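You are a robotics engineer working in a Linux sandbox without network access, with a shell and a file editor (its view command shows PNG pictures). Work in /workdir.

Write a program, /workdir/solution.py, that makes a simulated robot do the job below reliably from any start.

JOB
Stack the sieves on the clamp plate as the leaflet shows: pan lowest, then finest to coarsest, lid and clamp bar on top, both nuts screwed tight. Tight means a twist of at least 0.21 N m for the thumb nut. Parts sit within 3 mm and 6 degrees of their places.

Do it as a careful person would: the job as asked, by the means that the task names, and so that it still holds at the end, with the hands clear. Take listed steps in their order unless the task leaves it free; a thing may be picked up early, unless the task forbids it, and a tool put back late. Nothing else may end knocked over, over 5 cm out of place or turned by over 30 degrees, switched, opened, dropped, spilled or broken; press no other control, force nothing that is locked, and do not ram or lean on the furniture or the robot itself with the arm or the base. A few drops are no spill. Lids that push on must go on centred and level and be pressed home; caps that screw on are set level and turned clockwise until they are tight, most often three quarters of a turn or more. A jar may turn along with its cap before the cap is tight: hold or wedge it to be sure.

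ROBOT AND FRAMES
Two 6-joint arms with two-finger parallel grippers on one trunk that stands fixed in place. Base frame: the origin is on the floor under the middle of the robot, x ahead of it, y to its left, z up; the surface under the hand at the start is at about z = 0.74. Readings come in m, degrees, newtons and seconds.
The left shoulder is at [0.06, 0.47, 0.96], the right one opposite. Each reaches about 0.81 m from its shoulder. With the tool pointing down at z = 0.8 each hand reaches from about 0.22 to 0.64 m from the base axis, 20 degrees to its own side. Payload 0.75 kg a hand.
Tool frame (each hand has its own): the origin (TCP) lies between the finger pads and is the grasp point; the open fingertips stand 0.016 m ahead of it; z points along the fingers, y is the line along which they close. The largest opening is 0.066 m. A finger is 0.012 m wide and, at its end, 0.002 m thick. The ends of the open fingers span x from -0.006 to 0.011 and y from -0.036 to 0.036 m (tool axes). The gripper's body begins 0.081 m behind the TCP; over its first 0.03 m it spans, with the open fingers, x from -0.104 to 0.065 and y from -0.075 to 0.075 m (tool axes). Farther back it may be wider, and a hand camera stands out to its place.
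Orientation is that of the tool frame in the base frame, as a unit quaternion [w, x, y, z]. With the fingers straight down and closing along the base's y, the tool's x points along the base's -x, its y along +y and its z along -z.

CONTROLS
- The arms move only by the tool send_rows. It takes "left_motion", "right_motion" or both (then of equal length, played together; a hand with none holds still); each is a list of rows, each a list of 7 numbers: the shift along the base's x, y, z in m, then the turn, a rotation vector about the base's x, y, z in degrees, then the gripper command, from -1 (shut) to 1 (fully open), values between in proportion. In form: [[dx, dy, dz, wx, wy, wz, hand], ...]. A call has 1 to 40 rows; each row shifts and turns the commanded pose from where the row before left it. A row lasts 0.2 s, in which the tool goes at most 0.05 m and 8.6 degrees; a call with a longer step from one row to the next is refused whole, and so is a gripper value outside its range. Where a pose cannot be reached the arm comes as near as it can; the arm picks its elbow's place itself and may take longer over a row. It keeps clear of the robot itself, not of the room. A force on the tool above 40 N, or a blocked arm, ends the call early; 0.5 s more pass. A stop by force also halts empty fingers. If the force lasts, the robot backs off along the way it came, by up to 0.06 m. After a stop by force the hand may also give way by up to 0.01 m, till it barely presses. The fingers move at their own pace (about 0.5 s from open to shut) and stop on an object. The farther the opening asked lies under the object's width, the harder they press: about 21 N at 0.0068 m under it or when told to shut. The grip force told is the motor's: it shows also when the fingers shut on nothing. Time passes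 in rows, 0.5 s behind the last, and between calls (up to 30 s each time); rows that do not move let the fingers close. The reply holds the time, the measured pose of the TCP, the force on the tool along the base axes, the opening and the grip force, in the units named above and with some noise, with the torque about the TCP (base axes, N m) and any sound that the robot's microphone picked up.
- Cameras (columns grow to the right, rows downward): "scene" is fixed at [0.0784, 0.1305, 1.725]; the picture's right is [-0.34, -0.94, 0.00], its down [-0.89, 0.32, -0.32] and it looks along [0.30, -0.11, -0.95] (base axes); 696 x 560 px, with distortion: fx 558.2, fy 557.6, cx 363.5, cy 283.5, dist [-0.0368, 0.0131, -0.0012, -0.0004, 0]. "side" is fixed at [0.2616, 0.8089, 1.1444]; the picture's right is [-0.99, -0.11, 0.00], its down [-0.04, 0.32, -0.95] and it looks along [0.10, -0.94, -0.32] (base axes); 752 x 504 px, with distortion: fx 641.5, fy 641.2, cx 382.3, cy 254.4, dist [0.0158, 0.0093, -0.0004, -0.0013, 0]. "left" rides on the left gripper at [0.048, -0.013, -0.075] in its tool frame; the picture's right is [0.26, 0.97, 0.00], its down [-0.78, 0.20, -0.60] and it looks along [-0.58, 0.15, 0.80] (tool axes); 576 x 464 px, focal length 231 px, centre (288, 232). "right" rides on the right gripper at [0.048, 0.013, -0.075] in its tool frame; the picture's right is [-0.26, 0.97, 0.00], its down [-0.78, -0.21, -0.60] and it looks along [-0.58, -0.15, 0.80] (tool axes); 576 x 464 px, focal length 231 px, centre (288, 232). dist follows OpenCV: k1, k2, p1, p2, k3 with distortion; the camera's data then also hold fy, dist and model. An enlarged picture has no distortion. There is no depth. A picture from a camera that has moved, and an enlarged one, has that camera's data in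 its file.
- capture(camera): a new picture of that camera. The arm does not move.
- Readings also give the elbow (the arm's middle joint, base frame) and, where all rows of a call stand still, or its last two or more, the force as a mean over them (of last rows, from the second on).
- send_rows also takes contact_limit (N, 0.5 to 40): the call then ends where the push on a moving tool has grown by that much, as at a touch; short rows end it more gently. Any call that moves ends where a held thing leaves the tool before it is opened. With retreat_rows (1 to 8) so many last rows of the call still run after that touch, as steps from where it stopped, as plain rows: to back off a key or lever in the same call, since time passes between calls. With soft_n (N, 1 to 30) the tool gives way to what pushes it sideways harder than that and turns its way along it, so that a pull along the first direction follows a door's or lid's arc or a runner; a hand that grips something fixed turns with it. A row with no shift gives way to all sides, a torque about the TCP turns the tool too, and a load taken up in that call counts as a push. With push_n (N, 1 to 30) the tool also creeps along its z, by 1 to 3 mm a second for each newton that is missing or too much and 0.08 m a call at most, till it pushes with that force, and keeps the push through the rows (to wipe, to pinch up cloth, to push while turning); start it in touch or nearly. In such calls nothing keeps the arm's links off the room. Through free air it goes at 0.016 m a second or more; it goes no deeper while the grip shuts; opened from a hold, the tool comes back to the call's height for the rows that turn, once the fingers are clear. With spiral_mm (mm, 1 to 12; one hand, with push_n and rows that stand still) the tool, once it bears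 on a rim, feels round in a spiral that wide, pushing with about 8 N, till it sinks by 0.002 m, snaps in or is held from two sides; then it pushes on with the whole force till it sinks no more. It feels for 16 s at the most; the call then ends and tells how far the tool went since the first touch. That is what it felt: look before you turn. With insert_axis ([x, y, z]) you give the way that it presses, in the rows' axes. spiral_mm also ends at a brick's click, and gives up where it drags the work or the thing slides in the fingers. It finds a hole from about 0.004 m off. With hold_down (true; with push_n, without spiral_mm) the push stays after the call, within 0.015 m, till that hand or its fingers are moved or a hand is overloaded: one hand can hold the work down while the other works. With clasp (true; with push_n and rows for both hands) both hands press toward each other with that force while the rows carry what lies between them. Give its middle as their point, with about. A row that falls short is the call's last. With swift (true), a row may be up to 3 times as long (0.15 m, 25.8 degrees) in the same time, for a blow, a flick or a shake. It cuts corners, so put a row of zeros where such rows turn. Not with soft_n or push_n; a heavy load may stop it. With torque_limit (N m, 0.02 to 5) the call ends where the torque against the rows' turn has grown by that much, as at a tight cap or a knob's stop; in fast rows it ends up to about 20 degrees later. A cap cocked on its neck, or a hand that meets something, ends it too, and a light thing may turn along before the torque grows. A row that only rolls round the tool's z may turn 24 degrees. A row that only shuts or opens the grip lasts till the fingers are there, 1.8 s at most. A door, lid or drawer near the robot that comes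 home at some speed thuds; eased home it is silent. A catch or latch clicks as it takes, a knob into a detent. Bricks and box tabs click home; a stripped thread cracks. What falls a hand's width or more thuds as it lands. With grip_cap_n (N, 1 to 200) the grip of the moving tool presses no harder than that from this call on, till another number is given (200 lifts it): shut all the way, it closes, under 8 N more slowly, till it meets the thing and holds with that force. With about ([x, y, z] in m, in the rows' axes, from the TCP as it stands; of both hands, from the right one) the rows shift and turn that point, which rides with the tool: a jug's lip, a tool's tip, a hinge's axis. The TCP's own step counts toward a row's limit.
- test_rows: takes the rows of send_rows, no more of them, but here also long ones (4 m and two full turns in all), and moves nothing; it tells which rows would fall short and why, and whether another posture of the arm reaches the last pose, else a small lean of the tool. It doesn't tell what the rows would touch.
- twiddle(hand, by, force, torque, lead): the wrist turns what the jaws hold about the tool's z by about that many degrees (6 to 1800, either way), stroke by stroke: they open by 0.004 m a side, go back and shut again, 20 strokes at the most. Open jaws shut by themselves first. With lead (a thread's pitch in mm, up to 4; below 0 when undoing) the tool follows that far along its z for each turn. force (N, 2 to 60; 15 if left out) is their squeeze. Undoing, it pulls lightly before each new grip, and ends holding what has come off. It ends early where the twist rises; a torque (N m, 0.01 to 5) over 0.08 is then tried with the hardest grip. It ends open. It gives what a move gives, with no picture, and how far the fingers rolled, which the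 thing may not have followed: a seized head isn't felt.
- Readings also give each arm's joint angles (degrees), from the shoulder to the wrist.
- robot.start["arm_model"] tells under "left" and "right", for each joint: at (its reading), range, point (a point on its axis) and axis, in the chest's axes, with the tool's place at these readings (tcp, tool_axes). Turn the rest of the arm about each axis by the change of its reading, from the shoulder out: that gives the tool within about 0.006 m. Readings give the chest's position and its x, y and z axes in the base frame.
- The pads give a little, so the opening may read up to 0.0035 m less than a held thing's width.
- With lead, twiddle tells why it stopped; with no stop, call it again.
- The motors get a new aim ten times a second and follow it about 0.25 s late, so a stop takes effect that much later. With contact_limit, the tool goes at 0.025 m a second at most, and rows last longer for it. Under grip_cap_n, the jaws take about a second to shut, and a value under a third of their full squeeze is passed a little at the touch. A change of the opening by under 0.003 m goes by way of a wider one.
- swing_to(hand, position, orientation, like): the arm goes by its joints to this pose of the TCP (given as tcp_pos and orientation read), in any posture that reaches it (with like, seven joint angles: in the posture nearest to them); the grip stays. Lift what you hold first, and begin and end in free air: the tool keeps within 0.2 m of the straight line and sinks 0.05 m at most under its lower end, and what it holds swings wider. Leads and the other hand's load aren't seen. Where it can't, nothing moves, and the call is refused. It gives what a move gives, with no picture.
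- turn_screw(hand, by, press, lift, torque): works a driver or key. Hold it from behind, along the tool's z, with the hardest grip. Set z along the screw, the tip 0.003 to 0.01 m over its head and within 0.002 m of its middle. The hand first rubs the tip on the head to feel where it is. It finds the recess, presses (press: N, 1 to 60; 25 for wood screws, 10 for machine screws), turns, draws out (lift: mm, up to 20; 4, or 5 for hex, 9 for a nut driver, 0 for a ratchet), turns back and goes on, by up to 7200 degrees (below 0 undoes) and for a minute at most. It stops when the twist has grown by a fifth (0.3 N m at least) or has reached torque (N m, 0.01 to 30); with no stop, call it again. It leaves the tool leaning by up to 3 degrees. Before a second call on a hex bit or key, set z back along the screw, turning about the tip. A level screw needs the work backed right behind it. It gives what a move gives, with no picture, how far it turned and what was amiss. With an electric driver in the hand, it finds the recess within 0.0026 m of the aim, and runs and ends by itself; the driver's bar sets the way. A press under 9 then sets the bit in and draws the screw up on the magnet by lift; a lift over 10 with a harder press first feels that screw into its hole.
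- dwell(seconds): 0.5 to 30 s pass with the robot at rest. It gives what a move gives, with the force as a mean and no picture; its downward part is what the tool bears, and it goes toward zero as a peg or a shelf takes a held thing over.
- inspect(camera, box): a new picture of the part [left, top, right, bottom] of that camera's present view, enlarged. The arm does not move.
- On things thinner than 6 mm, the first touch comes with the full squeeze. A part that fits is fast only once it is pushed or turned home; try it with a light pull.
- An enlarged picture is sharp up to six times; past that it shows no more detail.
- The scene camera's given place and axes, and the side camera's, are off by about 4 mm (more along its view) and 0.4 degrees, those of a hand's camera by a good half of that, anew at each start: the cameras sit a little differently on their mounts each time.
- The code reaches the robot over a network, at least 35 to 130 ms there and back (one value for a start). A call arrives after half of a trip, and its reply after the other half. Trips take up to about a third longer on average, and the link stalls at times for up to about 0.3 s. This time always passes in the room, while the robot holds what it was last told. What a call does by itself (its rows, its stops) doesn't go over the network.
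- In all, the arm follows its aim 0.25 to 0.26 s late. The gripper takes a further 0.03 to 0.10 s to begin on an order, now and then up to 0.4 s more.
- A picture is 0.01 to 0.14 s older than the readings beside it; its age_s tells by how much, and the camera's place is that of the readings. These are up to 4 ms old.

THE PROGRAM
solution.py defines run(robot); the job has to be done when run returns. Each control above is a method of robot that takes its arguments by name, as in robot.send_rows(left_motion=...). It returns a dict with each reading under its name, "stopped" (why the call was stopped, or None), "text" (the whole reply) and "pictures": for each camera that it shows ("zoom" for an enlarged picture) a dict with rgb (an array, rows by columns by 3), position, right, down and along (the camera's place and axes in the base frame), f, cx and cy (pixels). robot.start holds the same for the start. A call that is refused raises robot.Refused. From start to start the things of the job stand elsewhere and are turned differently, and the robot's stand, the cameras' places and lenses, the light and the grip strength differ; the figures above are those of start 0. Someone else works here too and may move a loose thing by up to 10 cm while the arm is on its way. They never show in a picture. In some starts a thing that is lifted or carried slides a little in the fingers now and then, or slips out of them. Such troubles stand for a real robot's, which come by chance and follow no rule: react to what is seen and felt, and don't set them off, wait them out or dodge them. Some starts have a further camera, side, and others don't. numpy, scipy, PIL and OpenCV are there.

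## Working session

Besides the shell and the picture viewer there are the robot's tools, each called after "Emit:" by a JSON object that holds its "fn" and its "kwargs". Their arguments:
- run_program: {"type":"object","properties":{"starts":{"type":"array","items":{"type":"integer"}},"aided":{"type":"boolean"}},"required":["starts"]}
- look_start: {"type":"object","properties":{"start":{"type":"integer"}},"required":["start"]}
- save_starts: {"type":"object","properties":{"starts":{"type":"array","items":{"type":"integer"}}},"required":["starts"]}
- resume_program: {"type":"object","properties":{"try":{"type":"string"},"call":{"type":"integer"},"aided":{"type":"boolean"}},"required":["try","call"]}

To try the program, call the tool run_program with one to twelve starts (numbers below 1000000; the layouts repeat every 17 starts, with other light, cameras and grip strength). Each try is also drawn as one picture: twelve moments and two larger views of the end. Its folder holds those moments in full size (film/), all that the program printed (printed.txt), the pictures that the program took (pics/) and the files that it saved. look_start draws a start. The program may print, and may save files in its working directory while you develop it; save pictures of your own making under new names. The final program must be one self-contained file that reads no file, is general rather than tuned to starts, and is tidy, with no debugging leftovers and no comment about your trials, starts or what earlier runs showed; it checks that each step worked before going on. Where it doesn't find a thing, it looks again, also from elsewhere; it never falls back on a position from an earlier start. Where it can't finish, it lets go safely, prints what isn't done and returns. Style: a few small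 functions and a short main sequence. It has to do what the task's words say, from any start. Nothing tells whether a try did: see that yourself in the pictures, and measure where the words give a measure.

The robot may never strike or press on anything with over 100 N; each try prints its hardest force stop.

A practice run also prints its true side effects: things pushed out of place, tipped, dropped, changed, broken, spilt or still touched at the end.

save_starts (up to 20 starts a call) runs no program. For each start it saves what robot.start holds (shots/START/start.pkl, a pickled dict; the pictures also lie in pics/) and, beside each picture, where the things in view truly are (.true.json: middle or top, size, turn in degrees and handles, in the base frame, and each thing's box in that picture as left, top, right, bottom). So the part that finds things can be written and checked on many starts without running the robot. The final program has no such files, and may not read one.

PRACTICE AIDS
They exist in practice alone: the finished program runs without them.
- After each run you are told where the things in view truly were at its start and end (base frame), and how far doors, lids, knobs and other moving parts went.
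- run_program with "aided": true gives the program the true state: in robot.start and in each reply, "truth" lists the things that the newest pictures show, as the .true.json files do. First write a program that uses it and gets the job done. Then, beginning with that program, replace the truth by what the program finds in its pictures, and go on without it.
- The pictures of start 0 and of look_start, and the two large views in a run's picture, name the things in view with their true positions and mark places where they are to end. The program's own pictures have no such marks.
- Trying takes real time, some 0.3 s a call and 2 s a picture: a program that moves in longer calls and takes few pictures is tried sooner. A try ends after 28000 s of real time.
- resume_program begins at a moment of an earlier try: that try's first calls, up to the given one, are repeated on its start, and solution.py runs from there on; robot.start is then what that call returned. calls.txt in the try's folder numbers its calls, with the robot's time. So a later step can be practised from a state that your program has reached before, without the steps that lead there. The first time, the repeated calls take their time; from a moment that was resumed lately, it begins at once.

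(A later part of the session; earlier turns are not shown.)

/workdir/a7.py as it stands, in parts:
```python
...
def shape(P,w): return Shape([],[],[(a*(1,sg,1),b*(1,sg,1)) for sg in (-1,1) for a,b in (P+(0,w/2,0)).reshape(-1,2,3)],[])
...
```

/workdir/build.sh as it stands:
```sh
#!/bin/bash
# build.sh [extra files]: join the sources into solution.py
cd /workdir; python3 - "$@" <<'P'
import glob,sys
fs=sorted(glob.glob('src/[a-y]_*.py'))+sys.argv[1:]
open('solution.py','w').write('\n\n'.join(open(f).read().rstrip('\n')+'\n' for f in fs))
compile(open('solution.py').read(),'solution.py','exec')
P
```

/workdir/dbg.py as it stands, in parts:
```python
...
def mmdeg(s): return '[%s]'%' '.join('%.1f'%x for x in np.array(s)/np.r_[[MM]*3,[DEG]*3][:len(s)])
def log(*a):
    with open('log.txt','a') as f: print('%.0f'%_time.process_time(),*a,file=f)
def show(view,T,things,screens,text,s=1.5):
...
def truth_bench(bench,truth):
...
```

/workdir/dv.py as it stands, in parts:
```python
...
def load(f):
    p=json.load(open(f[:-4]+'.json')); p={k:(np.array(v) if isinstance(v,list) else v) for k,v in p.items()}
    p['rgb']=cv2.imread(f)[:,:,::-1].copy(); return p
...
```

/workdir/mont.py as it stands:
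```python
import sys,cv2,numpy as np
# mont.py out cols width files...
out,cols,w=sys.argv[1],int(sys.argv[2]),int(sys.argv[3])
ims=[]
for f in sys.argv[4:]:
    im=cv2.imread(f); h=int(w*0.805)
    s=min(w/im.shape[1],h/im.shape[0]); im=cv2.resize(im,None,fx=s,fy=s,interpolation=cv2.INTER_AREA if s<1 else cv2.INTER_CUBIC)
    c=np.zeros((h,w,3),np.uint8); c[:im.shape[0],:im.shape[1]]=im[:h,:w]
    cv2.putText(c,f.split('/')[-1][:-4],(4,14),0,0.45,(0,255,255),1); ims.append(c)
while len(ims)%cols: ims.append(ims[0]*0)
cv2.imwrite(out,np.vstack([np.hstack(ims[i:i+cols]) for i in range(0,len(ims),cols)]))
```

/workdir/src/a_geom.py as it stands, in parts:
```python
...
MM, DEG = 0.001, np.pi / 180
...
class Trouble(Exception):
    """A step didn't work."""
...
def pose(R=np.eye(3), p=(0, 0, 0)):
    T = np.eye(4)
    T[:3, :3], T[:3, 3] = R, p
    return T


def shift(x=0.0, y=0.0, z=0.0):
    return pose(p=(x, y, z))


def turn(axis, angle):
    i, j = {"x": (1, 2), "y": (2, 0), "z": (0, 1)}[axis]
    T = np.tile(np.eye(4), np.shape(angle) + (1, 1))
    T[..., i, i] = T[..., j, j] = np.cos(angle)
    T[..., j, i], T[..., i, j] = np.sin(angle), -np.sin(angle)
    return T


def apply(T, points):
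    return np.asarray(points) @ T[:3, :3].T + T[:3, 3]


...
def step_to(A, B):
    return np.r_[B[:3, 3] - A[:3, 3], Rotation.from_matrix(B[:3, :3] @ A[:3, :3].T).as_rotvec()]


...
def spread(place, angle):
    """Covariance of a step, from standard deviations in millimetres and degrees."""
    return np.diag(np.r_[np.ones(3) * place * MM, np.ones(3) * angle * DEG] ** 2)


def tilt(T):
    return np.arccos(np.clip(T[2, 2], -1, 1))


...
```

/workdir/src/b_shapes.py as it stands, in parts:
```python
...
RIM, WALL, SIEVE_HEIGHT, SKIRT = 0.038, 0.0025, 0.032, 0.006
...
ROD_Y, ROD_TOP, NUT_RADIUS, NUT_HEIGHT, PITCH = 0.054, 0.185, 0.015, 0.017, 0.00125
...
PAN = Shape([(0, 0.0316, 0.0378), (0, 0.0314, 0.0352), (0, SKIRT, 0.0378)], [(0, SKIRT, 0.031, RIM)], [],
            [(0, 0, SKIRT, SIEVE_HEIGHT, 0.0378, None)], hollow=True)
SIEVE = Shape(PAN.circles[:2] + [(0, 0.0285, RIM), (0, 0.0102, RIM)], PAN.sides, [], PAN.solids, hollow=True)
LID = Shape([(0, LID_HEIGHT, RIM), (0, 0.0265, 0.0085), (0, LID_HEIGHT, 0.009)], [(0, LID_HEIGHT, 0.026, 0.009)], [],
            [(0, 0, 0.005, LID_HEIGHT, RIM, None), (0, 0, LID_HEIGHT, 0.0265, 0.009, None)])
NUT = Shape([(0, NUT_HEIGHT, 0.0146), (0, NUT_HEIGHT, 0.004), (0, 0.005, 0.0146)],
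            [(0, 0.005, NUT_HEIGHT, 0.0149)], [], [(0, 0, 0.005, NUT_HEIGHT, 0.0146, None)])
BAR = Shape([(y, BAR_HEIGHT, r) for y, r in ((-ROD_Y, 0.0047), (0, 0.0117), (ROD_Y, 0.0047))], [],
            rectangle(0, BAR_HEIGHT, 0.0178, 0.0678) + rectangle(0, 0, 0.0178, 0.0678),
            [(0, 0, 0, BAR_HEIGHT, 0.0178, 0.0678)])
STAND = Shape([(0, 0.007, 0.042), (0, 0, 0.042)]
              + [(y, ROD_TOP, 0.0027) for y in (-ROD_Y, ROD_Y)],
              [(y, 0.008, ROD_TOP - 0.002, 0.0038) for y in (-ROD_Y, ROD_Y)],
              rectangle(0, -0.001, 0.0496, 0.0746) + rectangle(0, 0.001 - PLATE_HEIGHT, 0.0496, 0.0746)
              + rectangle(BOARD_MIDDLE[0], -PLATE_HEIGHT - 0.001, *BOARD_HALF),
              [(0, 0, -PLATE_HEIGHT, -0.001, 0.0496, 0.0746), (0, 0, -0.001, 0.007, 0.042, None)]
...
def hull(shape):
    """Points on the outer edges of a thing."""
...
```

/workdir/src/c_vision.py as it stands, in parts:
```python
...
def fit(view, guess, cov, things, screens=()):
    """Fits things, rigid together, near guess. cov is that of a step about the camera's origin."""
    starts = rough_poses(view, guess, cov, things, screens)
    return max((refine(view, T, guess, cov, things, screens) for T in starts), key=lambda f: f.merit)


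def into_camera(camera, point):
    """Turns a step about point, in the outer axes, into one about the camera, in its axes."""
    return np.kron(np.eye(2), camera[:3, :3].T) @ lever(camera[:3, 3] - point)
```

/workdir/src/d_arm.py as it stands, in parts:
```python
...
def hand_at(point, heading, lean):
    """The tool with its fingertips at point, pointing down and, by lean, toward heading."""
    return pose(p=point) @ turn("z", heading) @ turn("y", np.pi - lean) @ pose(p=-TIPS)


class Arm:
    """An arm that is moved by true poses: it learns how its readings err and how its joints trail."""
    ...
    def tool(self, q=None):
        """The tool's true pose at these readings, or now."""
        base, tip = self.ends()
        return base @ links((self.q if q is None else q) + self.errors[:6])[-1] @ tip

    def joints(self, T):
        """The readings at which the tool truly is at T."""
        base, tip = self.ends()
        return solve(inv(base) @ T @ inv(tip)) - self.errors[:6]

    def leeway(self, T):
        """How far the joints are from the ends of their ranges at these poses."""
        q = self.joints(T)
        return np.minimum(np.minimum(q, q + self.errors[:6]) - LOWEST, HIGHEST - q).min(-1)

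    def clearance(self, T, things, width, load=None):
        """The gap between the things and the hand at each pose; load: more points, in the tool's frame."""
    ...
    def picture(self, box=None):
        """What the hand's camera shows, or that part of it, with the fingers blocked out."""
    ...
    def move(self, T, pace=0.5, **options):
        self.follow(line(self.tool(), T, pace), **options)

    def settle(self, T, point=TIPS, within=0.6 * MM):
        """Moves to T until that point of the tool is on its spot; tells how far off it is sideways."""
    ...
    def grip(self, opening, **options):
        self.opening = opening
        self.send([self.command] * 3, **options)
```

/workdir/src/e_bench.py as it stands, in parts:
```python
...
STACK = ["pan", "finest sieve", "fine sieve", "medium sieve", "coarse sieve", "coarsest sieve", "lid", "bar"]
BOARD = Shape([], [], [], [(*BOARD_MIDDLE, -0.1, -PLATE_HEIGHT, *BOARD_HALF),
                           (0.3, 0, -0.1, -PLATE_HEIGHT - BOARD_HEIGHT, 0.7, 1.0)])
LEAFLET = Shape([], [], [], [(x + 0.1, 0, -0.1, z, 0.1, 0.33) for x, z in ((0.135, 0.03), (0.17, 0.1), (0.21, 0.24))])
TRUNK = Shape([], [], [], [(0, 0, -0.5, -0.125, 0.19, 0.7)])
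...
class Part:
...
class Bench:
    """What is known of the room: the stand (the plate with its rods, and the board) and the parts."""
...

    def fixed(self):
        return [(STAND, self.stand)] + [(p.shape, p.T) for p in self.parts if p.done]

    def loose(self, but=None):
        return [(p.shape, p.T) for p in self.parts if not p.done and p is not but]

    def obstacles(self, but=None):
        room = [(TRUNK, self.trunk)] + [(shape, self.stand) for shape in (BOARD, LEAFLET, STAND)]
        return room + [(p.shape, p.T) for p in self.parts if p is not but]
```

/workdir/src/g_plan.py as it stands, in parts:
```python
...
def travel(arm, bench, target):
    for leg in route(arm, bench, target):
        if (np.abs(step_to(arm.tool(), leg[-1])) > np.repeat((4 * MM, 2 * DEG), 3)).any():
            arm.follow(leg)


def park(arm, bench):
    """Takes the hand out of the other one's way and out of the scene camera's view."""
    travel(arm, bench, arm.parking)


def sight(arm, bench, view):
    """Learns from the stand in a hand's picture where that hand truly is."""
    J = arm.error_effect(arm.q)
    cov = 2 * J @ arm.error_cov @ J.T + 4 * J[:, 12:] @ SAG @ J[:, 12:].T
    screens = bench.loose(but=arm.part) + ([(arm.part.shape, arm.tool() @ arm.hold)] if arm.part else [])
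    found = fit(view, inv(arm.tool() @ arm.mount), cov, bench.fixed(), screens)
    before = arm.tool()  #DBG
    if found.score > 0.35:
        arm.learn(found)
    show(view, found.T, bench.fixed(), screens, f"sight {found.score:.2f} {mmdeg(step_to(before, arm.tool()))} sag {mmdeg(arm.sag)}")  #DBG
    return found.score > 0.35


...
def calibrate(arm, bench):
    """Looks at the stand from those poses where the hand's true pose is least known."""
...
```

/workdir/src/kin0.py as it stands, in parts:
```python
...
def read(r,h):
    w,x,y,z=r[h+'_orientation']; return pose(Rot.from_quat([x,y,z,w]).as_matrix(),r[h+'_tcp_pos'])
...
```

View /workdir/v/m.png

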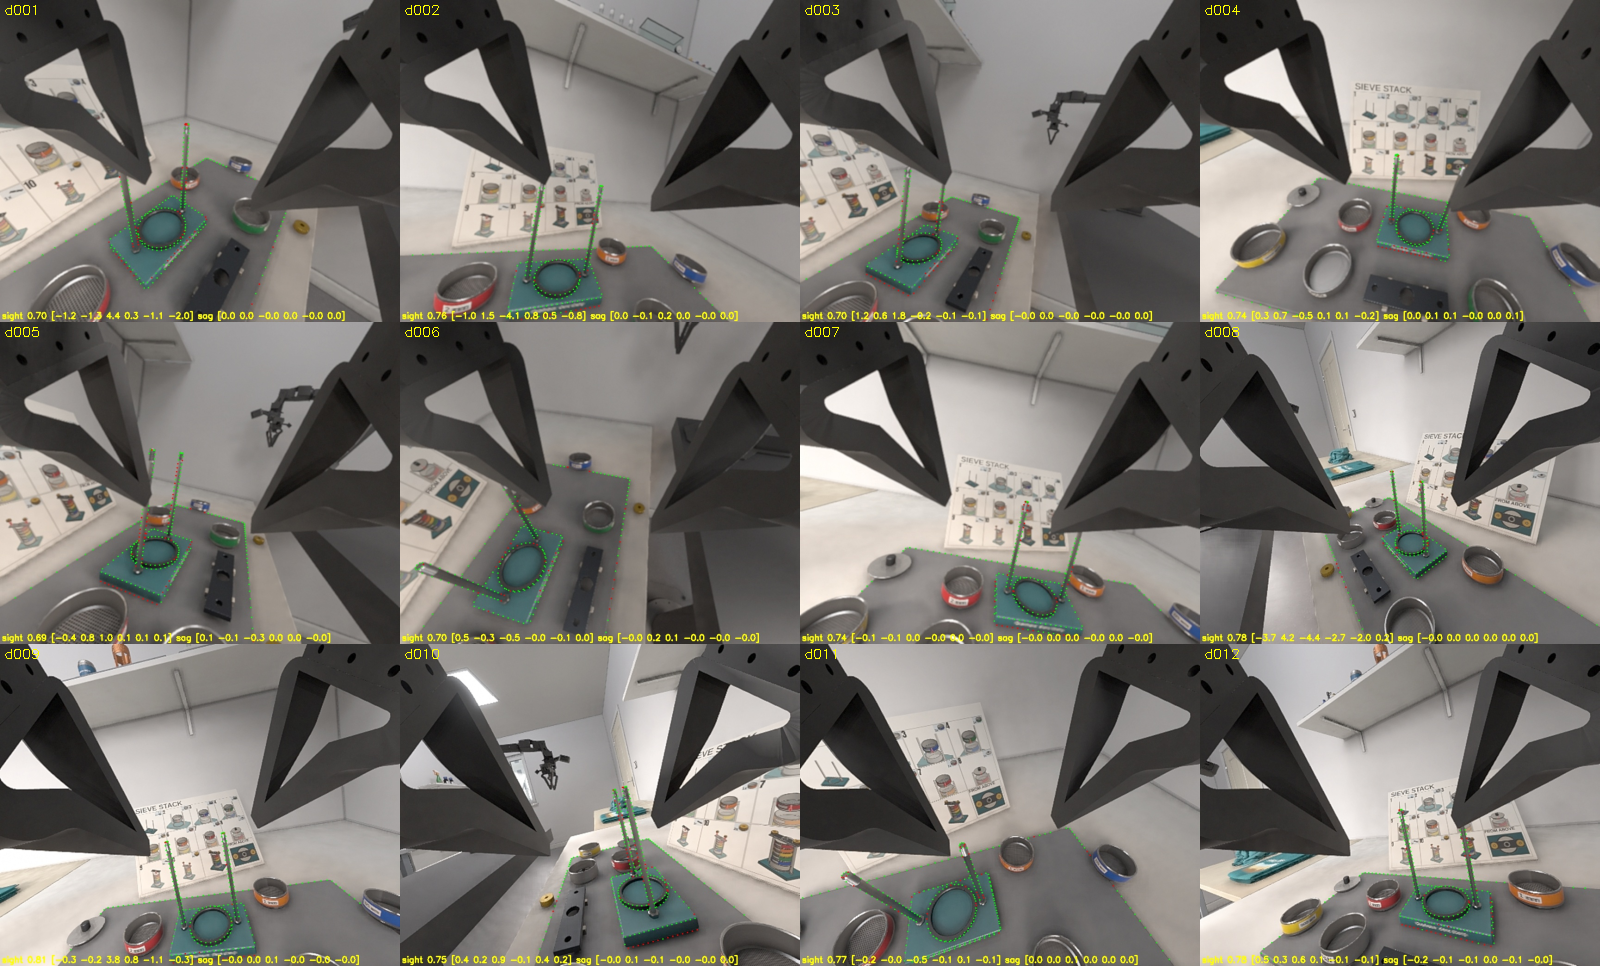

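```bash
cd /workdir && cat > src/h_handle.py <<'E'
# ---------------------------------------------------------------- picking and placing

@dataclass
class Grasp:
    """The tool's pose in a part's frame, the opening to come with, and the part's width there."""
    T: np.ndarray
    opening: float
    width: float


def grasps(shape):
    """Sieves are wider than the hand opens and are pinched by their wall; the lid is taken by its knob."""
    for lean in np.arange(10, 61, 5) * DEG:
        if shape.hollow:
            for y in (RIM - WALL / 2, WALL / 2 - RIM):
                yield Grasp(hand_at((0.006 * np.tan(lean), y, SIEVE_HEIGHT - 0.013), 0, lean), 0.016, WALL)
        else:
            z, width = (0.017, 0.0174) if shape is LID else (0.004, 0.036) if shape is BAR else (0.011, 2 * NUT_RADIUS)
            yield Grasp(hand_at((0.002 * np.sin(lean), 0, z), 0, lean), width + 0.016, width)


def stances(arm, things, shape, T, grasp):
    """The tool's poses round a part at T, and the room that the joints and the hand have at each: 1 is ample."""
    poses = T @ turn("z", np.arange(0, 360, 180 if shape is BAR else 5) * DEG) @ grasp.T
    room = np.minimum(arm.leeway(poses), arm.leeway(shift(z=HOVER) @ poses)) / (10 * DEG)
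    for lift in (0, HOVER):
        gaps = arm.clearance(shift(z=lift) @ poses[room > 0], things, grasp.opening)
        room[room > 0] = np.minimum(room[room > 0], gaps / 0.008)
    return poses, np.minimum(room, 1)


def best_stance(arm, things, shape, T, grasp):
    """The easiest of these poses and its merit, which is below zero if there is none."""
    poses, room = stances(arm, things, shape, T, grasp)
    q = arm.joints(poses)
    merit = np.where(room > 0.1, 1 + room - 0.1 * np.abs(q[:, 3]) - 0.03 * np.abs(q[:, 5]), -1)
    return poses[merit.argmax()], merit.max()


def best_grasp(arms, things, shape, places):
    """The arm and the grasp that serve best for the part at all these places, and their merit."""
    options = [(min(best_stance(arm, things, shape, T, grasp)[1] for T in places) - 0.3 * grasp.T[2, 2], arm, grasp)
               for arm in arms for grasp in grasps(shape)]
    return max(options, key=lambda option: option[0])


def locate(view, camera, shape, T, doubt, screens):
    """Fits a part near T, as near as doubt says in millimetres and degrees. Gives its pose and score."""
    sizes = spread(*doubt)
    sizes[5, 5] *= 1 if shape is BAR else 1e-4
    J = into_camera(camera, apply(T, hull(shape).mean(0))) @ np.kron(np.eye(2), T[:3, :3])
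    found = fit(view, inv(camera) @ T, J @ sizes @ J.T, [(shape, np.eye(4))], [(s, inv(T) @ S) for s, S in screens])
    show(view, found.T, [(shape, np.eye(4))], [(s, inv(T) @ S) for s, S in screens], f"locate {found.score:.2f} {mmdeg(step_to(T, camera @ found.T))}")  #DBG
    return camera @ found.T, found.score


def look_at(arm, bench, part, doubt):
    view = arm.picture()
    T, score = locate(view, arm.tool() @ arm.mount, part.shape, part.T, doubt, bench.fixed() + bench.loose(but=part))
    if score < 0.35:
        raise Trouble(f"the {part.name} isn't where it was")
    part.T = T


def check_hold(arm, view, doubt):
    """Finds how the part lies in the fingers."""
    hold, score = locate(view, arm.mount, arm.part.shape, arm.hold, doubt, [])
    if score < 0.3:
        raise Trouble(f"the {arm.part.name} isn't in the fingers as it should be")
    arm.hold = hold


def pick(arm, bench, part, grasp):
    things = bench.obstacles(but=part)
    arm.opening = grasp.opening
    travel(arm, bench, shift(z=0.05) @ best_stance(arm, things, part.shape, part.T, grasp)[0] @ shift(z=-0.01))
    look_at(arm, bench, part, (6, 8))
    T = best_stance(arm, things, part.shape, part.T, grasp)[0]
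    arm.settle(pose(p=HOVER * part.T[:3, 2]) @ T, within=1.5 * MM)
    arm.settle(T, within=0.8 * MM)
    log("at grasp", mmdeg(step_to(T, arm.tool())))  #DBG
    arm.grip(0)
    log("shut", mmdeg(step_to(T, arm.tool())), arm.width, arm.reply[arm.name + "_finger_force"])  #DBG
    arm.part, arm.hold = part, inv(arm.tool()) @ part.T
    arm.move(shift(z=HOVER) @ T)
    log("lifted", arm.width)  #DBG
    check_hold(arm, arm.picture(), (3, 5))


def put(arm, bench, grasp, goal):
    part, things = arm.part, bench.obstacles(but=arm.part)
    T = best_stance(arm, things, part.shape, goal, Grasp(inv(arm.hold), grasp.opening, grasp.width))[0]
    goal = T @ arm.hold
    travel(arm, bench, shift(z=HOVER) @ T)
    view = arm.picture()
    check_hold(arm, view, (2, 3))
    sight(arm, bench, view)
    T = goal @ inv(arm.hold)
    arm.settle(shift(z=0.009) @ T, arm.hold[:3, 3])
    log("above", mmdeg(step_to(goal, arm.tool() @ arm.hold)))  #DBG
    for z in (0.005, 0.001, -0.003):
        arm.move(shift(z=z) @ T, 0.2, free=False)
        log("down", z, mmdeg(step_to(goal, arm.tool() @ arm.hold)))  #DBG
    check_hold(arm, arm.picture(), (2, 3))
    log("seated", mmdeg(step_to(goal, arm.tool() @ arm.hold)))  #DBG
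    part.T, arm.part = goal, None
    arm.grip(grasp.opening)
    arm.move(shift(z=HOVER) @ T)
    look_at(arm, bench, part, (2, 3))
    log("left", mmdeg(step_to(goal, part.T)))  #DBG


HOVER = 0.026
E
cat > t2.py <<'E'
def run(robot):
    bench=Bench(robot)
    for a in bench.arms: a.move(a.parking,1.5)
    truth_bench(bench,robot.capture(camera='scene')['truth'])
    for a in bench.arms:
        calibrate(a,bench);park(a,bench)
    last=None
    for i,name in enumerate(STACK[:7]):
        part=[p for p in bench.parts if p.name==name][0]
        goal=bench.stand@shift(z=.026*i)
        merit,arm,grasp=best_grasp(bench.arms,bench.obstacles(but=part),part.shape,[part.T,goal])
        log('==',name,merit,arm.name,180-tilt(grasp.T)/DEG,grasp.T[:3,3]/MM)
        if last not in (None,arm): park(last,bench)
        last=arm
        pick(arm,bench,part,grasp);put(arm,bench,grasp,goal);part.done=True
    park(last,bench)
E
./build.sh dbg.py t2.py
```

```text
(no output)
```

Emit:
{"fn": "run_program", "kwargs": {"starts": [2], "aided": true}}

```text
start 2: the program ran to its end; ended at 434 s after 262 calls; force stops 0; side effects: none; picture: runs/010_start2/film.png
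truly, at the start (base frame, m): sieve pan middle [0.372, 0.145, 0.766], turned -90.0 degrees; finest sieve middle [0.483, -0.328, 0.762], turned 179.0 degrees; fine sieve middle [0.372, -0.135, 0.766], turned -90.0 degrees; medium sieve middle [0.385, 0.293, 0.766], turned -14.0 degrees; coarse sieve middle [0.56, -0.14, 0.766], turned -111.0 degrees; coarsest sieve middle [0.487, 0.145, 0.766], turned -90.0 degrees; sieve lid middle [0.522, 0.305, 0.764], turned 144.0 degrees; clamp bar middle [0.362, 0.005, 0.763], turned -90.0 degrees; thumb nut middle [0.289, 0.085, 0.748], turned 63.0 degrees; thumb nut middle [0.277, -0.197, 0.748], turned -43.0 degrees; sieve clamp plate middle [0.487, 0.005, 0.851], turned -90.0 degrees; sieve kit board middle [0.457, 0.005, 0.749], turned -90.0 degrees
truly, at the end (base frame, m): sieve pan middle [0.487, 0.006, 0.785], turned 64.0 degrees; finest sieve middle [0.487, 0.005, 0.811], turned -39.0 degrees; fine sieve middle [0.487, 0.005, 0.837], turned 5.0 degrees; medium sieve middle [0.487, 0.005, 0.863], turned 124.0 degrees; coarse sieve middle [0.486, 0.005, 0.889], turned -107.0 degrees; coarsest sieve middle [0.486, 0.004, 0.915], turned -100.0 degrees; sieve lid middle [0.486, 0.004, 0.939], turned 139.0 degrees; clamp bar middle [0.362, 0.005, 0.763], turned -90.0 degrees; thumb nut middle [0.289, 0.085, 0.748], turned 63.0 degrees; thumb nut middle [0.277, -0.197, 0.748], turned -43.0 degrees
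```

```bash
cd /workdir && tail -n +29 runs/010_start2/log.txt
```

```text
13 == pan 2.117763976178608 left 40.0 [ -2.69 -36.75  32.1 ]
14 d015 locate 0.72 [-2.0 1.8 1.4 0.4 1.1 0.0]
14 at grasp [0.1 0.2 1.4 0.2 0.0 0.1]
14 shut [0.4 0.0 1.3 0.1 -0.1 0.1] 0.0034 32.6
14 lifted 0.0034
14 d016 locate 0.67 [0.3 -0.7 -0.7 -0.4 -0.4 0.4]
15 d017 locate 0.63 [-0.4 -0.7 -0.3 0.2 -0.8 -0.2]
15 d018 sight 0.66 [0.1 -0.2 -1.0 0.1 -0.0 -0.0] sag [0.1 -0.1 0.5 0.0 0.0 0.0]
15 above [-0.3 -0.5 8.7 -0.0 0.1 -0.1]
15 down 0.005 [0.0 0.2 5.1 0.0 -0.1 -0.0]
15 down 0.001 [0.7 -0.1 2.3 0.0 -0.3 -0.1]
15 down -0.003 [1.7 -1.3 1.9 -0.3 -0.6 -0.1]
16 d019 locate 0.64 [0.4 0.2 -0.1 0.1 0.7 -0.1]
16 seated [0.8 -0.8 1.7 0.0 -0.0 -0.1]
16 d020 locate 0.70 [1.0 -0.2 0.2 0.1 -0.7 0.0]
16 left [1.0 -0.2 0.2 0.1 -0.7 0.0]
16 == finest sieve 2.1133944133096856 right 40.0 [-2.69 36.75 32.1 ]
17 d021 locate 0.77 [-0.3 1.4 -0.6 10.1 0.1 0.0]
17 at grasp [0.2 -0.2 2.2 -0.1 -0.0 -0.1]
17 shut [0.3 -0.3 2.2 -0.1 0.1 0.2] 0.0033 32.9
17 lifted 0.0032
17 d022 locate 0.75 [-0.5 0.5 -0.6 0.3 -1.2 -0.2]
18 d023 locate 0.72 [0.0 -0.1 -0.2 0.6 0.1 -0.5]
18 d024 sight 0.76 [0.6 0.3 -0.2 -0.1 -0.1 0.1] sag [-0.2 -0.0 0.3 0.0 0.0 -0.1]
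18 above [0.0 0.3 8.6 -0.2 0.1 -0.0]
18 down 0.005 [0.5 0.3 5.2 -0.1 -0.1 0.2]
18 down 0.001 [0.1 -0.3 2.1 -0.1 -0.3 0.3]
18 down -0.003 [1.5 0.6 1.5 0.1 -0.5 -0.0]
19 d025 locate 0.75 [-0.5 -0.2 0.3 0.1 -0.7 -0.1]
19 seated [1.9 0.4 0.9 0.4 -1.1 0.1]
19 d026 locate 0.74 [1.7 0.6 1.1 0.6 -0.2 -0.0]
19 left [1.7 0.6 1.1 0.6 -0.2 -0.0]
19 == fine sieve 2.137231225780521 right 35.00000000000003 [-2.35 36.75 32.72]
20 d027 locate 0.78 [0.5 -1.5 0.1 -0.6 -0.2 0.0]
20 at grasp [0.3 -0.4 0.4 -0.0 -0.1 -0.1]
20 shut [1.3 0.4 0.2 0.2 -0.3 0.2] 0.0026 33.2
20 lifted 0.0023
20 d028 locate 0.78 [-3.2 0.3 0.8 1.8 -4.1 -1.3]
21 d029 locate 0.77 [0.1 -0.2 0.4 0.2 0.0 -0.1]
21 d030 sight 0.71 [-0.0 -0.2 0.9 0.0 0.1 -0.0] sag [-0.3 -0.1 -0.5 0.0 0.1 0.0]
21 above [-0.2 0.5 10.1 0.2 -0.0 -0.1]
21 down 0.005 [0.2 -1.3 3.8 -0.1 -0.4 -0.0]
21 down 0.001 [-0.3 -0.8 2.1 -0.1 0.0 0.0]
21 down -0.003 [2.0 1.3 2.0 0.4 -0.6 0.0]
22 d031 locate 0.76 [-0.6 0.3 -0.4 0.2 -0.7 -0.2]
22 seated [1.9 1.2 2.4 0.5 -1.3 -0.0]
22 d032 locate 0.71 [1.2 1.0 1.7 0.2 -0.2 -0.0]
22 left [1.2 1.0 1.7 0.2 -0.2 -0.0]
23 == medium sieve 2.1661329958119704 left 25.0 [ -1.28 -36.75  33.65]
23 d033 locate 0.59 [-1.2 1.5 0.6 0.3 -0.5 -0.0]
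23 at grasp [-0.4 -0.1 1.2 -0.0 0.2 -0.0]
23 shut [-1.3 0.9 -0.6 -0.1 0.1 0.2] 0.0014 32.8
23 lifted 0.0014
24 d034 locate 0.72 [-2.6 -0.6 0.1 -2.3 -1.6 1.1]
25 d035 locate 0.65 [0.5 0.1 -0.1 -0.6 1.0 0.2]
25 d036 sight 0.62 [0.3 -0.0 0.8 0.0 0.0 0.1] sag [-0.2 0.0 -0.1 -0.0 0.0 -0.0]
25 above [0.6 -1.2 9.9 -0.3 -0.3 -0.2]
25 down 0.005 [-0.9 0.8 4.7 0.2 -0.1 0.0]
25 down 0.001 [-0.3 0.2 1.9 0.1 0.0 0.1]
25 down -0.003 [0.0 -0.8 0.3 -0.3 -0.3 0.1]
25 d037 locate 0.67 [-0.4 0.3 -0.8 -0.7 0.2 0.3]
25 seated [-0.0 -0.6 1.4 0.4 -0.5 0.0]
26 d038 locate 0.72 [-0.6 -1.0 1.7 0.1 0.8 -0.0]
26 left [-0.6 -1.0 1.7 0.1 0.8 -0.0]
26 == coarse sieve 2.2658825954468442 right 25.0 [-1.28 36.75 33.65]
27 d039 locate 0.76 [0.1 0.2 0.9 1.0 0.8 -0.0]
27 at grasp [-0.4 0.2 -0.4 -0.2 0.3 0.0]
27 shut [0.0 -0.6 0.1 -0.4 0.1 -0.0] 0.0018 32.9
27 lifted 0.0015
27 d040 locate 0.80 [-0.3 -0.9 -0.6 1.5 -0.9 -0.7]
28 d041 locate 0.76 [0.0 0.1 -0.0 -0.2 0.0 0.1]
28 d042 sight 0.67 [-0.1 0.2 -0.4 0.1 0.1 0.1] sag [-0.2 0.1 -0.1 -0.1 0.1 -0.0]
28 above [0.4 0.1 8.7 0.1 -0.2 -0.3]
28 down 0.005 [-0.6 0.3 1.9 0.2 0.1 0.0]
28 down 0.001 [-0.4 0.1 2.1 0.0 0.1 -0.0]
28 down -0.003 [0.2 0.9 1.7 0.6 -0.5 0.1]
29 d043 locate 0.78 [-0.3 -0.1 -0.3 0.4 -0.3 -0.2]
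29 seated [0.5 0.5 1.7 0.3 -1.1 0.2]
29 d044 locate 0.77 [-0.3 0.4 1.7 0.1 0.5 -0.0]
29 left [-0.3 0.4 1.7 0.1 0.5 -0.0]
29 == coarsest sieve 2.267322917013227 left 25.0 [-1.28 36.75 33.65]
30 d045 locate 0.69 [-0.1 0.3 0.9 0.4 -0.2 0.0]
30 at grasp [-0.1 -0.6 -0.0 -0.0 -0.1 0.1]
30 shut [0.4 -0.5 0.1 0.2 -0.3 0.0] 0.0019 33.4
30 lifted 0.0019
30 d046 locate 0.67 [-0.7 0.9 0.7 -1.5 -0.8 0.7]
31 d047 locate 0.69 [-0.1 -0.7 0.9 0.5 -0.2 -0.2]
31 d048 sight 0.56 [0.3 0.1 -0.9 -0.1 0.0 -0.0] sag [-0.0 0.2 0.5 0.0 -0.0 -0.0]
31 above [0.2 -0.1 8.4 0.1 0.1 0.3]
31 down 0.005 [-0.3 -1.1 4.2 -0.1 0.0 0.1]
31 down 0.001 [0.4 -1.6 2.8 -0.3 -0.2 0.1]
31 down -0.003 [0.7 -1.8 -0.3 -0.6 -0.4 0.2]
32 d049 locate 0.67 [-0.1 -0.2 0.0 0.2 -0.0 -0.1]
32 seated [0.3 -1.9 0.1 -0.7 -0.3 0.2]
32 d050 locate 0.67 [-0.1 -0.9 0.4 0.3 0.9 0.0]
32 left [-0.1 -0.9 0.4 0.3 0.9 0.0]
32 == lid 2.1875700787684362 left 25.0 [-3.23  0.   31.65]
33 d051 locate 0.64 [-0.1 -0.1 -0.2 -0.8 -0.9 -0.0]
33 at grasp [0.2 0.5 -0.5 -0.1 0.1 0.1]
33 shut [0.9 1.0 -0.1 -0.1 -0.2 -0.2] 0.0166 32.6
33 lifted 0.0166
33 d052 locate 0.67 [-1.0 1.2 -0.1 -0.7 -0.6 0.3]
34 d053 locate 0.61 [-0.2 0.2 0.4 0.3 -0.8 -0.1]
34 d054 sight 0.58 [0.2 0.1 0.1 -0.0 0.1 -0.0] sag [-0.1 0.2 0.3 0.1 0.0 -0.0]
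35 above [0.1 0.6 9.6 -0.0 -0.0 0.4]
35 down 0.005 [-0.2 -1.7 7.4 -0.4 0.0 0.0]
35 down 0.001 [-0.1 -1.4 2.1 -0.4 0.0 0.0]
35 down -0.003 [0.7 -2.4 1.4 -0.5 -0.2 0.0]
35 d055 locate 0.57 [0.1 0.1 -0.1 -0.8 0.6 0.3]
35 seated [0.5 -2.3 1.9 0.3 -0.6 0.0]
35 d056 locate 0.67 [0.2 -2.5 0.3 -0.4 -0.8 0.0]
35 left [0.2 -2.5 0.3 -0.4 -0.8 0.0]
```

```bash
cd /workdir; cd runs/010_start2; ls film | tail -3; python3 ../../mont.py ../../v/m.png 3 520 d015.jpg d016.jpg d018.jpg d047.jpg d048.jpg d056.jpg
```

```text
09_286s.png
10_357s.png
11_434s.png
```

View /workdir/v/m.png

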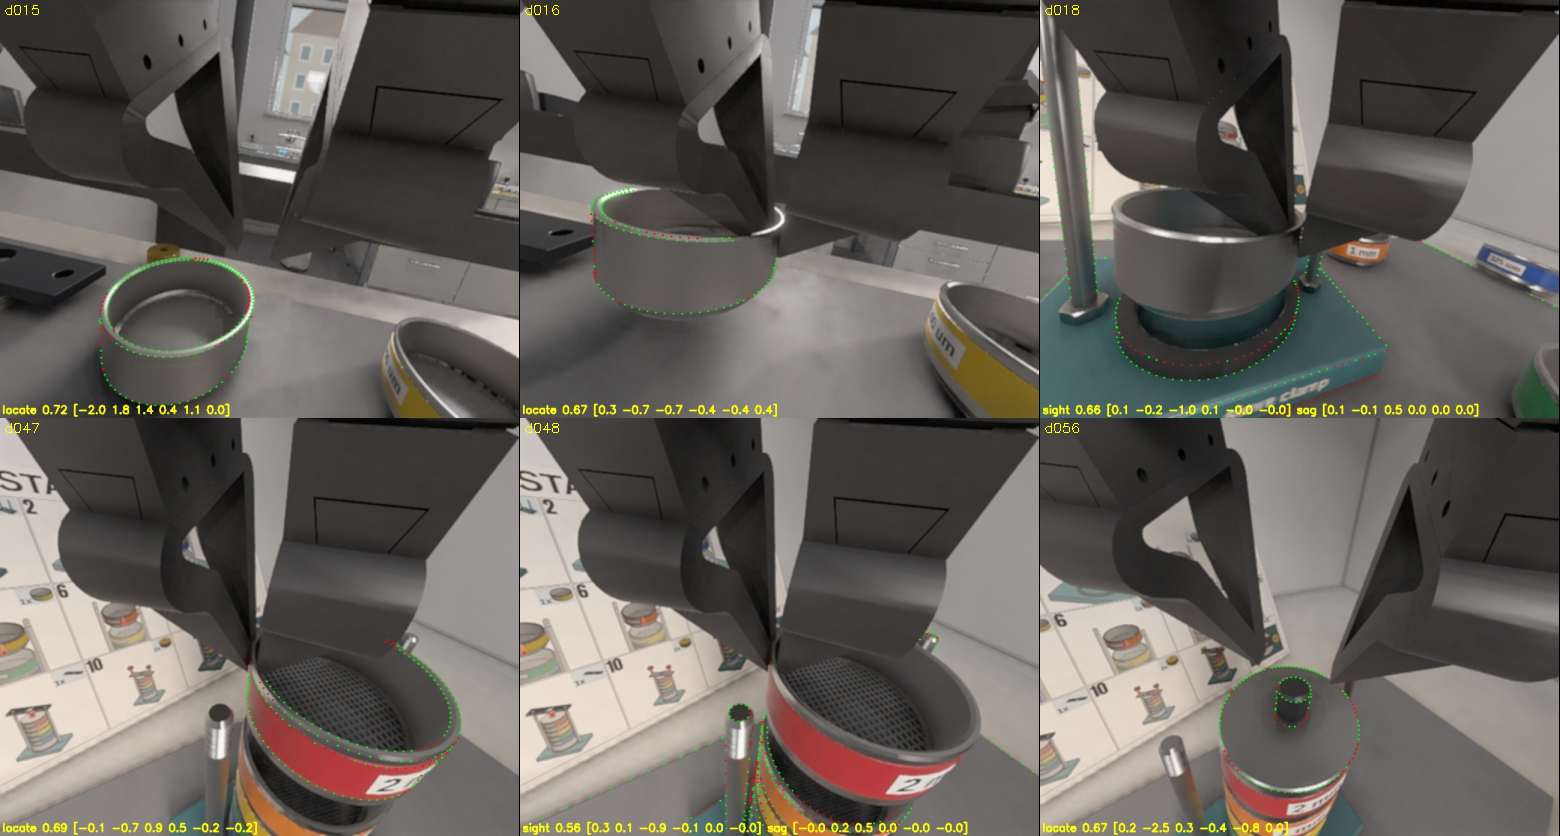

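```bash
cd /workdir && python3 - <<'E'
s=open('src/h_handle.py').read()
s=s.replace("def put(arm, bench, grasp, goal):","def put(arm, bench, grasp, goal, depth):")
s=s.replace("    travel(arm, bench, shift(z=HOVER) @ T)\n    view","    travel(arm, bench, shift(z=depth + 0.016) @ T)\n    view")
s=s.replace("arm.settle(shift(z=0.009) @ T","arm.settle(shift(z=depth + 0.002) @ T")
s=s.replace("for z in (0.005, 0.001, -0.003):","for z in np.arange(depth - 0.002, -0.0021, -0.003):")
open('src/h_handle.py','w').write(s)
s=open('src/g_plan.py').read()
s=s.replace("bench.loose(but=arm.part)","bench.things(but=arm.part)[1:]").replace("bench.fixed()","[(STAND, bench.stand)]")
open('src/g_plan.py','w').write(s)
s=open('src/h_handle.py').read()
s=s.replace("bench.fixed() + bench.loose(but=part)","bench.things(but=part)")
open('src/h_handle.py','w').write(s)
s=open('src/e_bench.py').read()
s=s[:s.index("    def fixed")]+'''    def things(self, but=None):
        return [(STAND, self.stand)] + [(p.shape, p.T) for p in self.parts if p is not but]

    def obstacles(self, but=None):
        return [(TRUNK, self.trunk), (BOARD, self.stand), (LEAFLET, self.stand)] + self.things(but)
'''
open('src/e_bench.py','w').write(s)
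E
cat >> dbg.py <<'E'
SH=dict(PAN=PAN,SIEVE=SIEVE,LID=LID,BAR=BAR,NUT=NUT)
def save(bench,f='state.pkl'):
    pickle.dump(dict(stand=bench.stand,trunk=bench.trunk,parts=[(p.name,[k for k in SH if SH[k] is p.shape][0],p.T,p.done) for p in bench.parts],arms=[{k:v for k,v in a.__dict__.items() if k not in('robot','part')} for a in bench.arms]),open(f,'wb'))
def restore(robot,f):
    d=pickle.load(open(f,'rb'));b=Bench.__new__(Bench);b.robot=robot;b.stand=d['stand'];b.trunk=d['trunk'];b.parts=[Part(n,SH[s],T,x) for n,s,T,x in d['parts']];b.arms=[]
    for x in d['arms']:
        a=Arm.__new__(Arm);a.__dict__.update(x);a.robot=robot;a.part=None;b.arms.append(a)
    return b
E
cat > t2.py <<'E'
def run(robot):
    bench=Bench(robot)
    for a in bench.arms: a.move(a.parking,1.5)
    truth_bench(bench,robot.capture(camera='scene')['truth'])
    for a in bench.arms:
        calibrate(a,bench);park(a,bench)
    last=None
    for i,name in enumerate(STACK):
        part=[p for p in bench.parts if p.name==name][0]
        goal=bench.stand@shift(z=.001+.026*i if i<7 else .165)
        merit,arm,grasp=best_grasp(bench.arms,bench.obstacles(but=part),part.shape,[part.T,goal])
        log('==',name,merit,arm.name,180-tilt(grasp.T)/DEG,grasp.T[:3,3]/MM)
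        if last not in (None,arm): park(last,bench)
        last=arm
        pick(arm,bench,part,grasp);put(arm,bench,grasp,goal,.006 if i<7 else .02);part.done=True
    park(last,bench);save(bench)
E
./build.sh dbg.py t2.py; python3 - <<'E'
import pickle
for s in range(17):
    d=pickle.load(open(f'/workdir/shots/{s}/start.pkl','rb'));print(s,d['pictures']['side']['position'] if 'side' in d['pictures'] else None,end='; ')
E
```

```text
0 [0.2616 0.8089 1.1444]; 1 [0.112  0.7055 1.2186]; 2 [-0.2594  0.4073  1.2477]; 3 [0.0971 0.8104 1.0827]; 4 [0.2677 0.8239 1.1633]; 5 [0.0578 0.6926 1.1974]; 6 [0.3412 0.8404 1.0789]; 7 [0.0745 0.7979 1.1651]; 8 [-0.3562  1.3235  1.5814]; 9 [-0.2513  0.4351  1.1915]; 10 [-0.0423  1.0729  1.3565]; 11 [0.8991 0.6072 1.2357]; 12 [0.4229 0.735  1.0627]; 13 [0.0883 0.6792 1.2486]; 14 [0.1578 1.067  1.2743]; 15 [0.0616 0.7908 1.1277]; 16 [0.2405 0.8295 1.2306]; 
```

Emit:
{"fn": "run_program", "kwargs": {"starts": [0], "aided": true}}

```text
start 0: the program crashed; ended at 227 s after 71 calls; force stops 1, the hardest at 40 N; side effects: none; picture: runs/011_start0/film.png
truly, at the start (base frame, m): sieve pan middle [0.299, 0.137, 0.764], turned 143.0 degrees; finest sieve middle [0.464, -0.305, 0.766], turned 178.0 degrees; fine sieve middle [0.372, -0.185, 0.766], turned -90.0 degrees; medium sieve middle [0.389, 0.273, 0.765], turned -144.0 degrees; coarse sieve middle [0.558, -0.238, 0.766], turned -85.0 degrees; coarsest sieve middle [0.489, 0.137, 0.766], turned -165.0 degrees; sieve lid middle [0.525, 0.257, 0.764], turned -17.0 degrees; clamp bar middle [0.362, -0.045, 0.763], turned -90.0 degrees; thumb nut middle [0.28, -0.287, 0.748], turned -66.0 degrees; thumb nut middle [0.269, -0.231, 0.748], turned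 54.0 degrees; sieve clamp plate middle [0.487, -0.045, 0.851], turned -90.0 degrees; sieve kit board middle [0.457, -0.045, 0.749], turned -90.0 degrees
truly, at the end (base frame, m): sieve pan middle [0.284, 0.134, 0.762], turned 146.0 degrees; finest sieve middle [0.464, -0.305, 0.766], turned 178.0 degrees; fine sieve middle [0.372, -0.185, 0.766], turned -90.0 degrees; medium sieve middle [0.389, 0.273, 0.765], turned -144.0 degrees; coarse sieve middle [0.558, -0.238, 0.766], turned -85.0 degrees; coarsest sieve middle [0.489, 0.137, 0.766], turned -165.0 degrees; sieve lid middle [0.525, 0.257, 0.764], turned -17.0 degrees; clamp bar middle [0.362, -0.045, 0.763], turned -90.0 degrees; thumb nut middle [0.28, -0.287, 0.748], turned -66.0 degrees; thumb nut middle [0.269, -0.231, 0.748], turned 54.0 degrees; sieve kit board middle [0.457, -0.045, 0.749], turned -90.0 degrees; sieve clamp plate middle [0.487, -0.045, 0.851], turned -90.0 degrees; sieve leaflet middle [0.735, 0.001, 0.873], turned -95.0 degrees
Traceback (most recent call last):
  File "solution.py", line 843, in run
    pick(arm,bench,part,grasp);put(arm,bench,grasp,goal,.006 if i<7 else .02);part.done=True
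                               ~~~^^^^^^^^^^^^^^^^^^^^^^^^^^^^^^^^^^^^^^^^^^^
  File "solution.py", line 773, in put
    travel(arm, bench, shift(z=depth + 0.016) @ T)
    ~~~~~~^^^^^^^^^^^^^^^^^^^^^^^^^^^^^^^^^^^^^^^^
  File "solution.py", line 622, in travel
    arm.follow(leg)
    ~~~~~~~~~~^^^^^
  File "solution.py", line 530, in follow
    self.send(commands + commands[-1:], **options)
    ~~~~~~~~~^^^^^^^^^^^^^^^^^^^^^^^^^^^^^^^^^^^^^
  File "solution.py", line 519, in send
    raise Trouble(f"the {self.name} arm stopped: {self.reply['stopped']}")
<run_path>.Trouble: the left arm stopped: stopped in row 21 (left hand): the force on the tool passed its limit at 40 N (the readings are from after the stop); the commanded pose is now the measured one
```

```bash
cd /workdir && grep -E "==|left" runs/011_start0/log.txt; sed -n '/== bar/,$p' runs/011_start0/log.txt; tail -2 runs/011_start0/calls.txt | cut -c1-300
```

```text
15 == pan 2.1166183108463708 left 40.0 [ -2.69 -36.75  32.1 ]
70 221.5 s capture
71 226.7 s send_rows
```

```bash
cd /workdir && tail -n 8 runs/011_start0/log.txt; tail -22 runs/011_start0/calls.txt | tr '\n' ';'; cd runs/011_start0; ls film; python3 ../../mont.py ../../v/m.png 2 700 d015.jpg d016.jpg film/10* film/11*
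```

```text
14 d014 sight 0.74 [-0.2 -0.6 -0.1 -0.0 0.1 -0.0] sag [0.2 0.0 -0.1 -0.0 0.0 0.0]
15 mount 0.94 [1.6 0.9 -3.2 -0.0 -0.0 0.0]
15 == pan 2.1166183108463708 left 40.0 [ -2.69 -36.75  32.1 ]
16 d015 locate 0.71 [3.7 1.4 0.4 -0.0 -12.9 -0.0]
16 at grasp [19.4 0.4 1.4 -0.3 8.9 -41.0]
16 shut [19.6 0.2 1.1 -0.3 8.5 -40.9] 0.0001 14.5
16 lifted 0.0001
16 d016 locate 0.65 [-6.1 -1.2 -4.3 4.5 3.8 -2.8]
50 130.8 s send_rows;51 135.8 s send_rows;52 140.7 s send_rows;53 145.7 s send_rows;54 150.7 s send_rows;55 155.6 s send_rows;56 160.6 s send_rows;57 165.5 s send_rows;58 170.5 s send_rows;59 175.4 s send_rows;60 180.4 s send_rows;61 185.4 s send_rows;62 190.3 s send_rows;63 195.3 s send_rows;64 200.2 s send_rows;65 205.2 s send_rows;66 210.2 s send_rows;67 215.1 s send_rows;68 216.5 s send_rows;69 221.4 s send_rows;70 221.5 s capture;71 226.7 s send_rows;00_0s.png
01_13s.png
02_30s.png
03_49s.png
04_66s.png
05_84s.png
06_99s.png
07_121s.png
08_141s.png
09_170s.png
10_190s.png
11_227s.png
```

View /workdir/v/m.png

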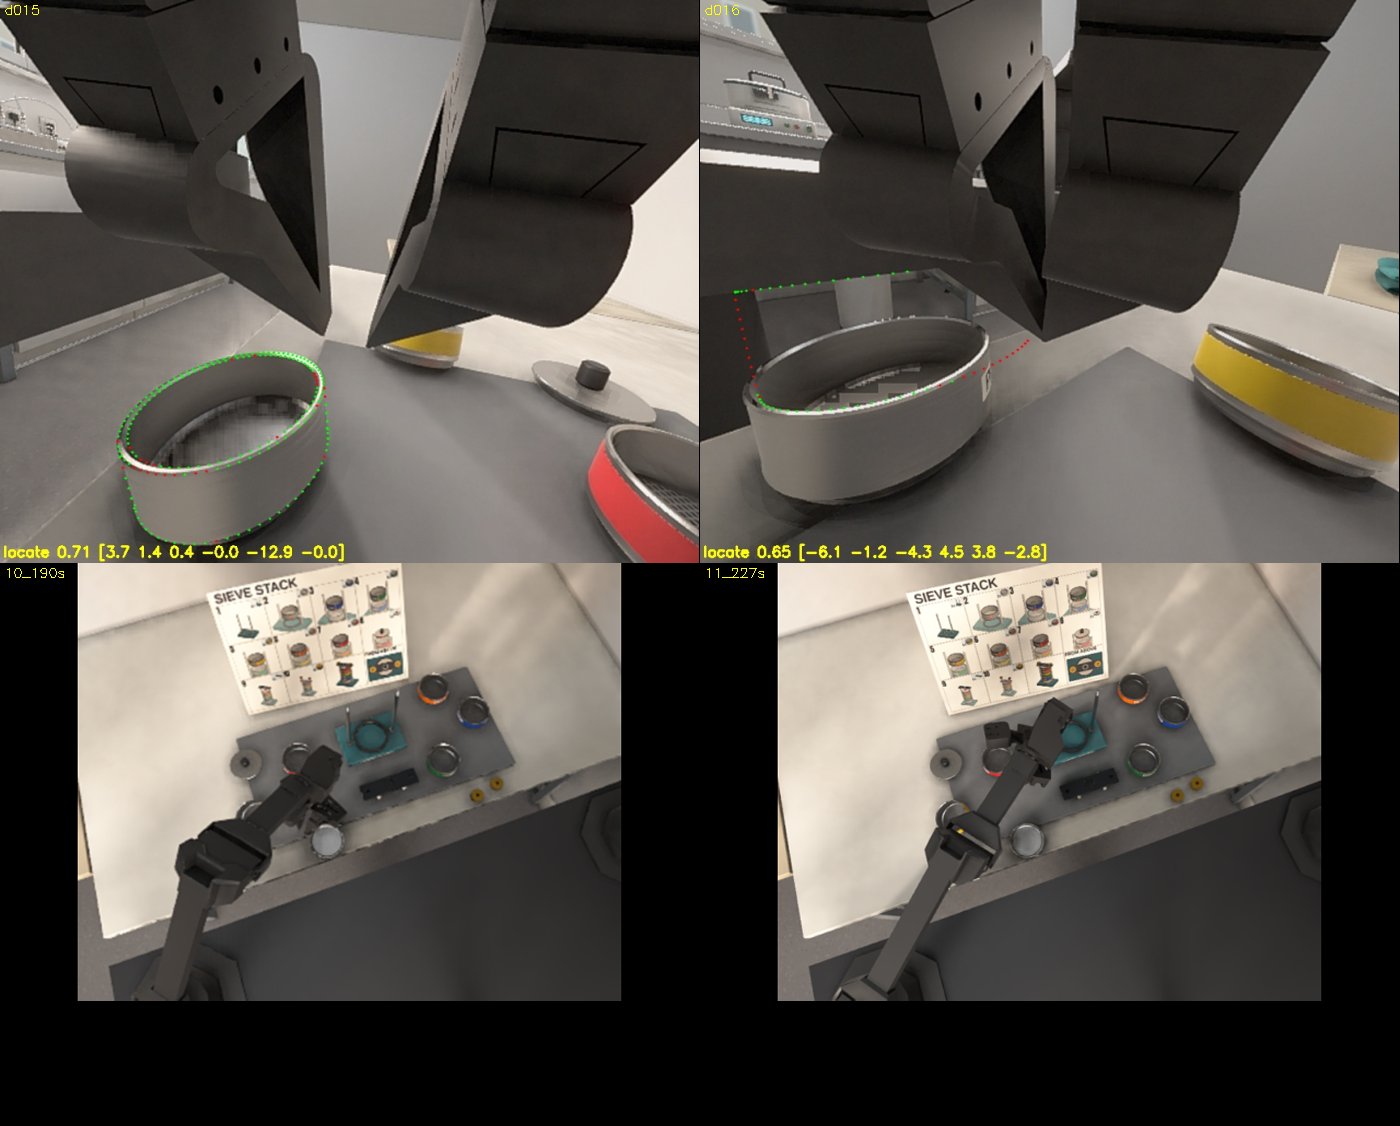

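```bash
cd /workdir && cat > t3.py <<'E'
def run(robot):
    print(robot.start['text'][:1400])
E
./build.sh dbg.py t3.py; sed -n 42,52p runs/011_start0/calls.txt
```

```text
42 100.2 s send_rows
43 100.3 s capture
44 105.7 s send_rows
45 112.5 s send_rows
46 113.4 s send_rows
47 113.5 s capture
48 121.3 s send_rows
49 125.8 s send_rows
50 130.8 s send_rows
51 135.8 s send_rows
52 140.7 s send_rows
```

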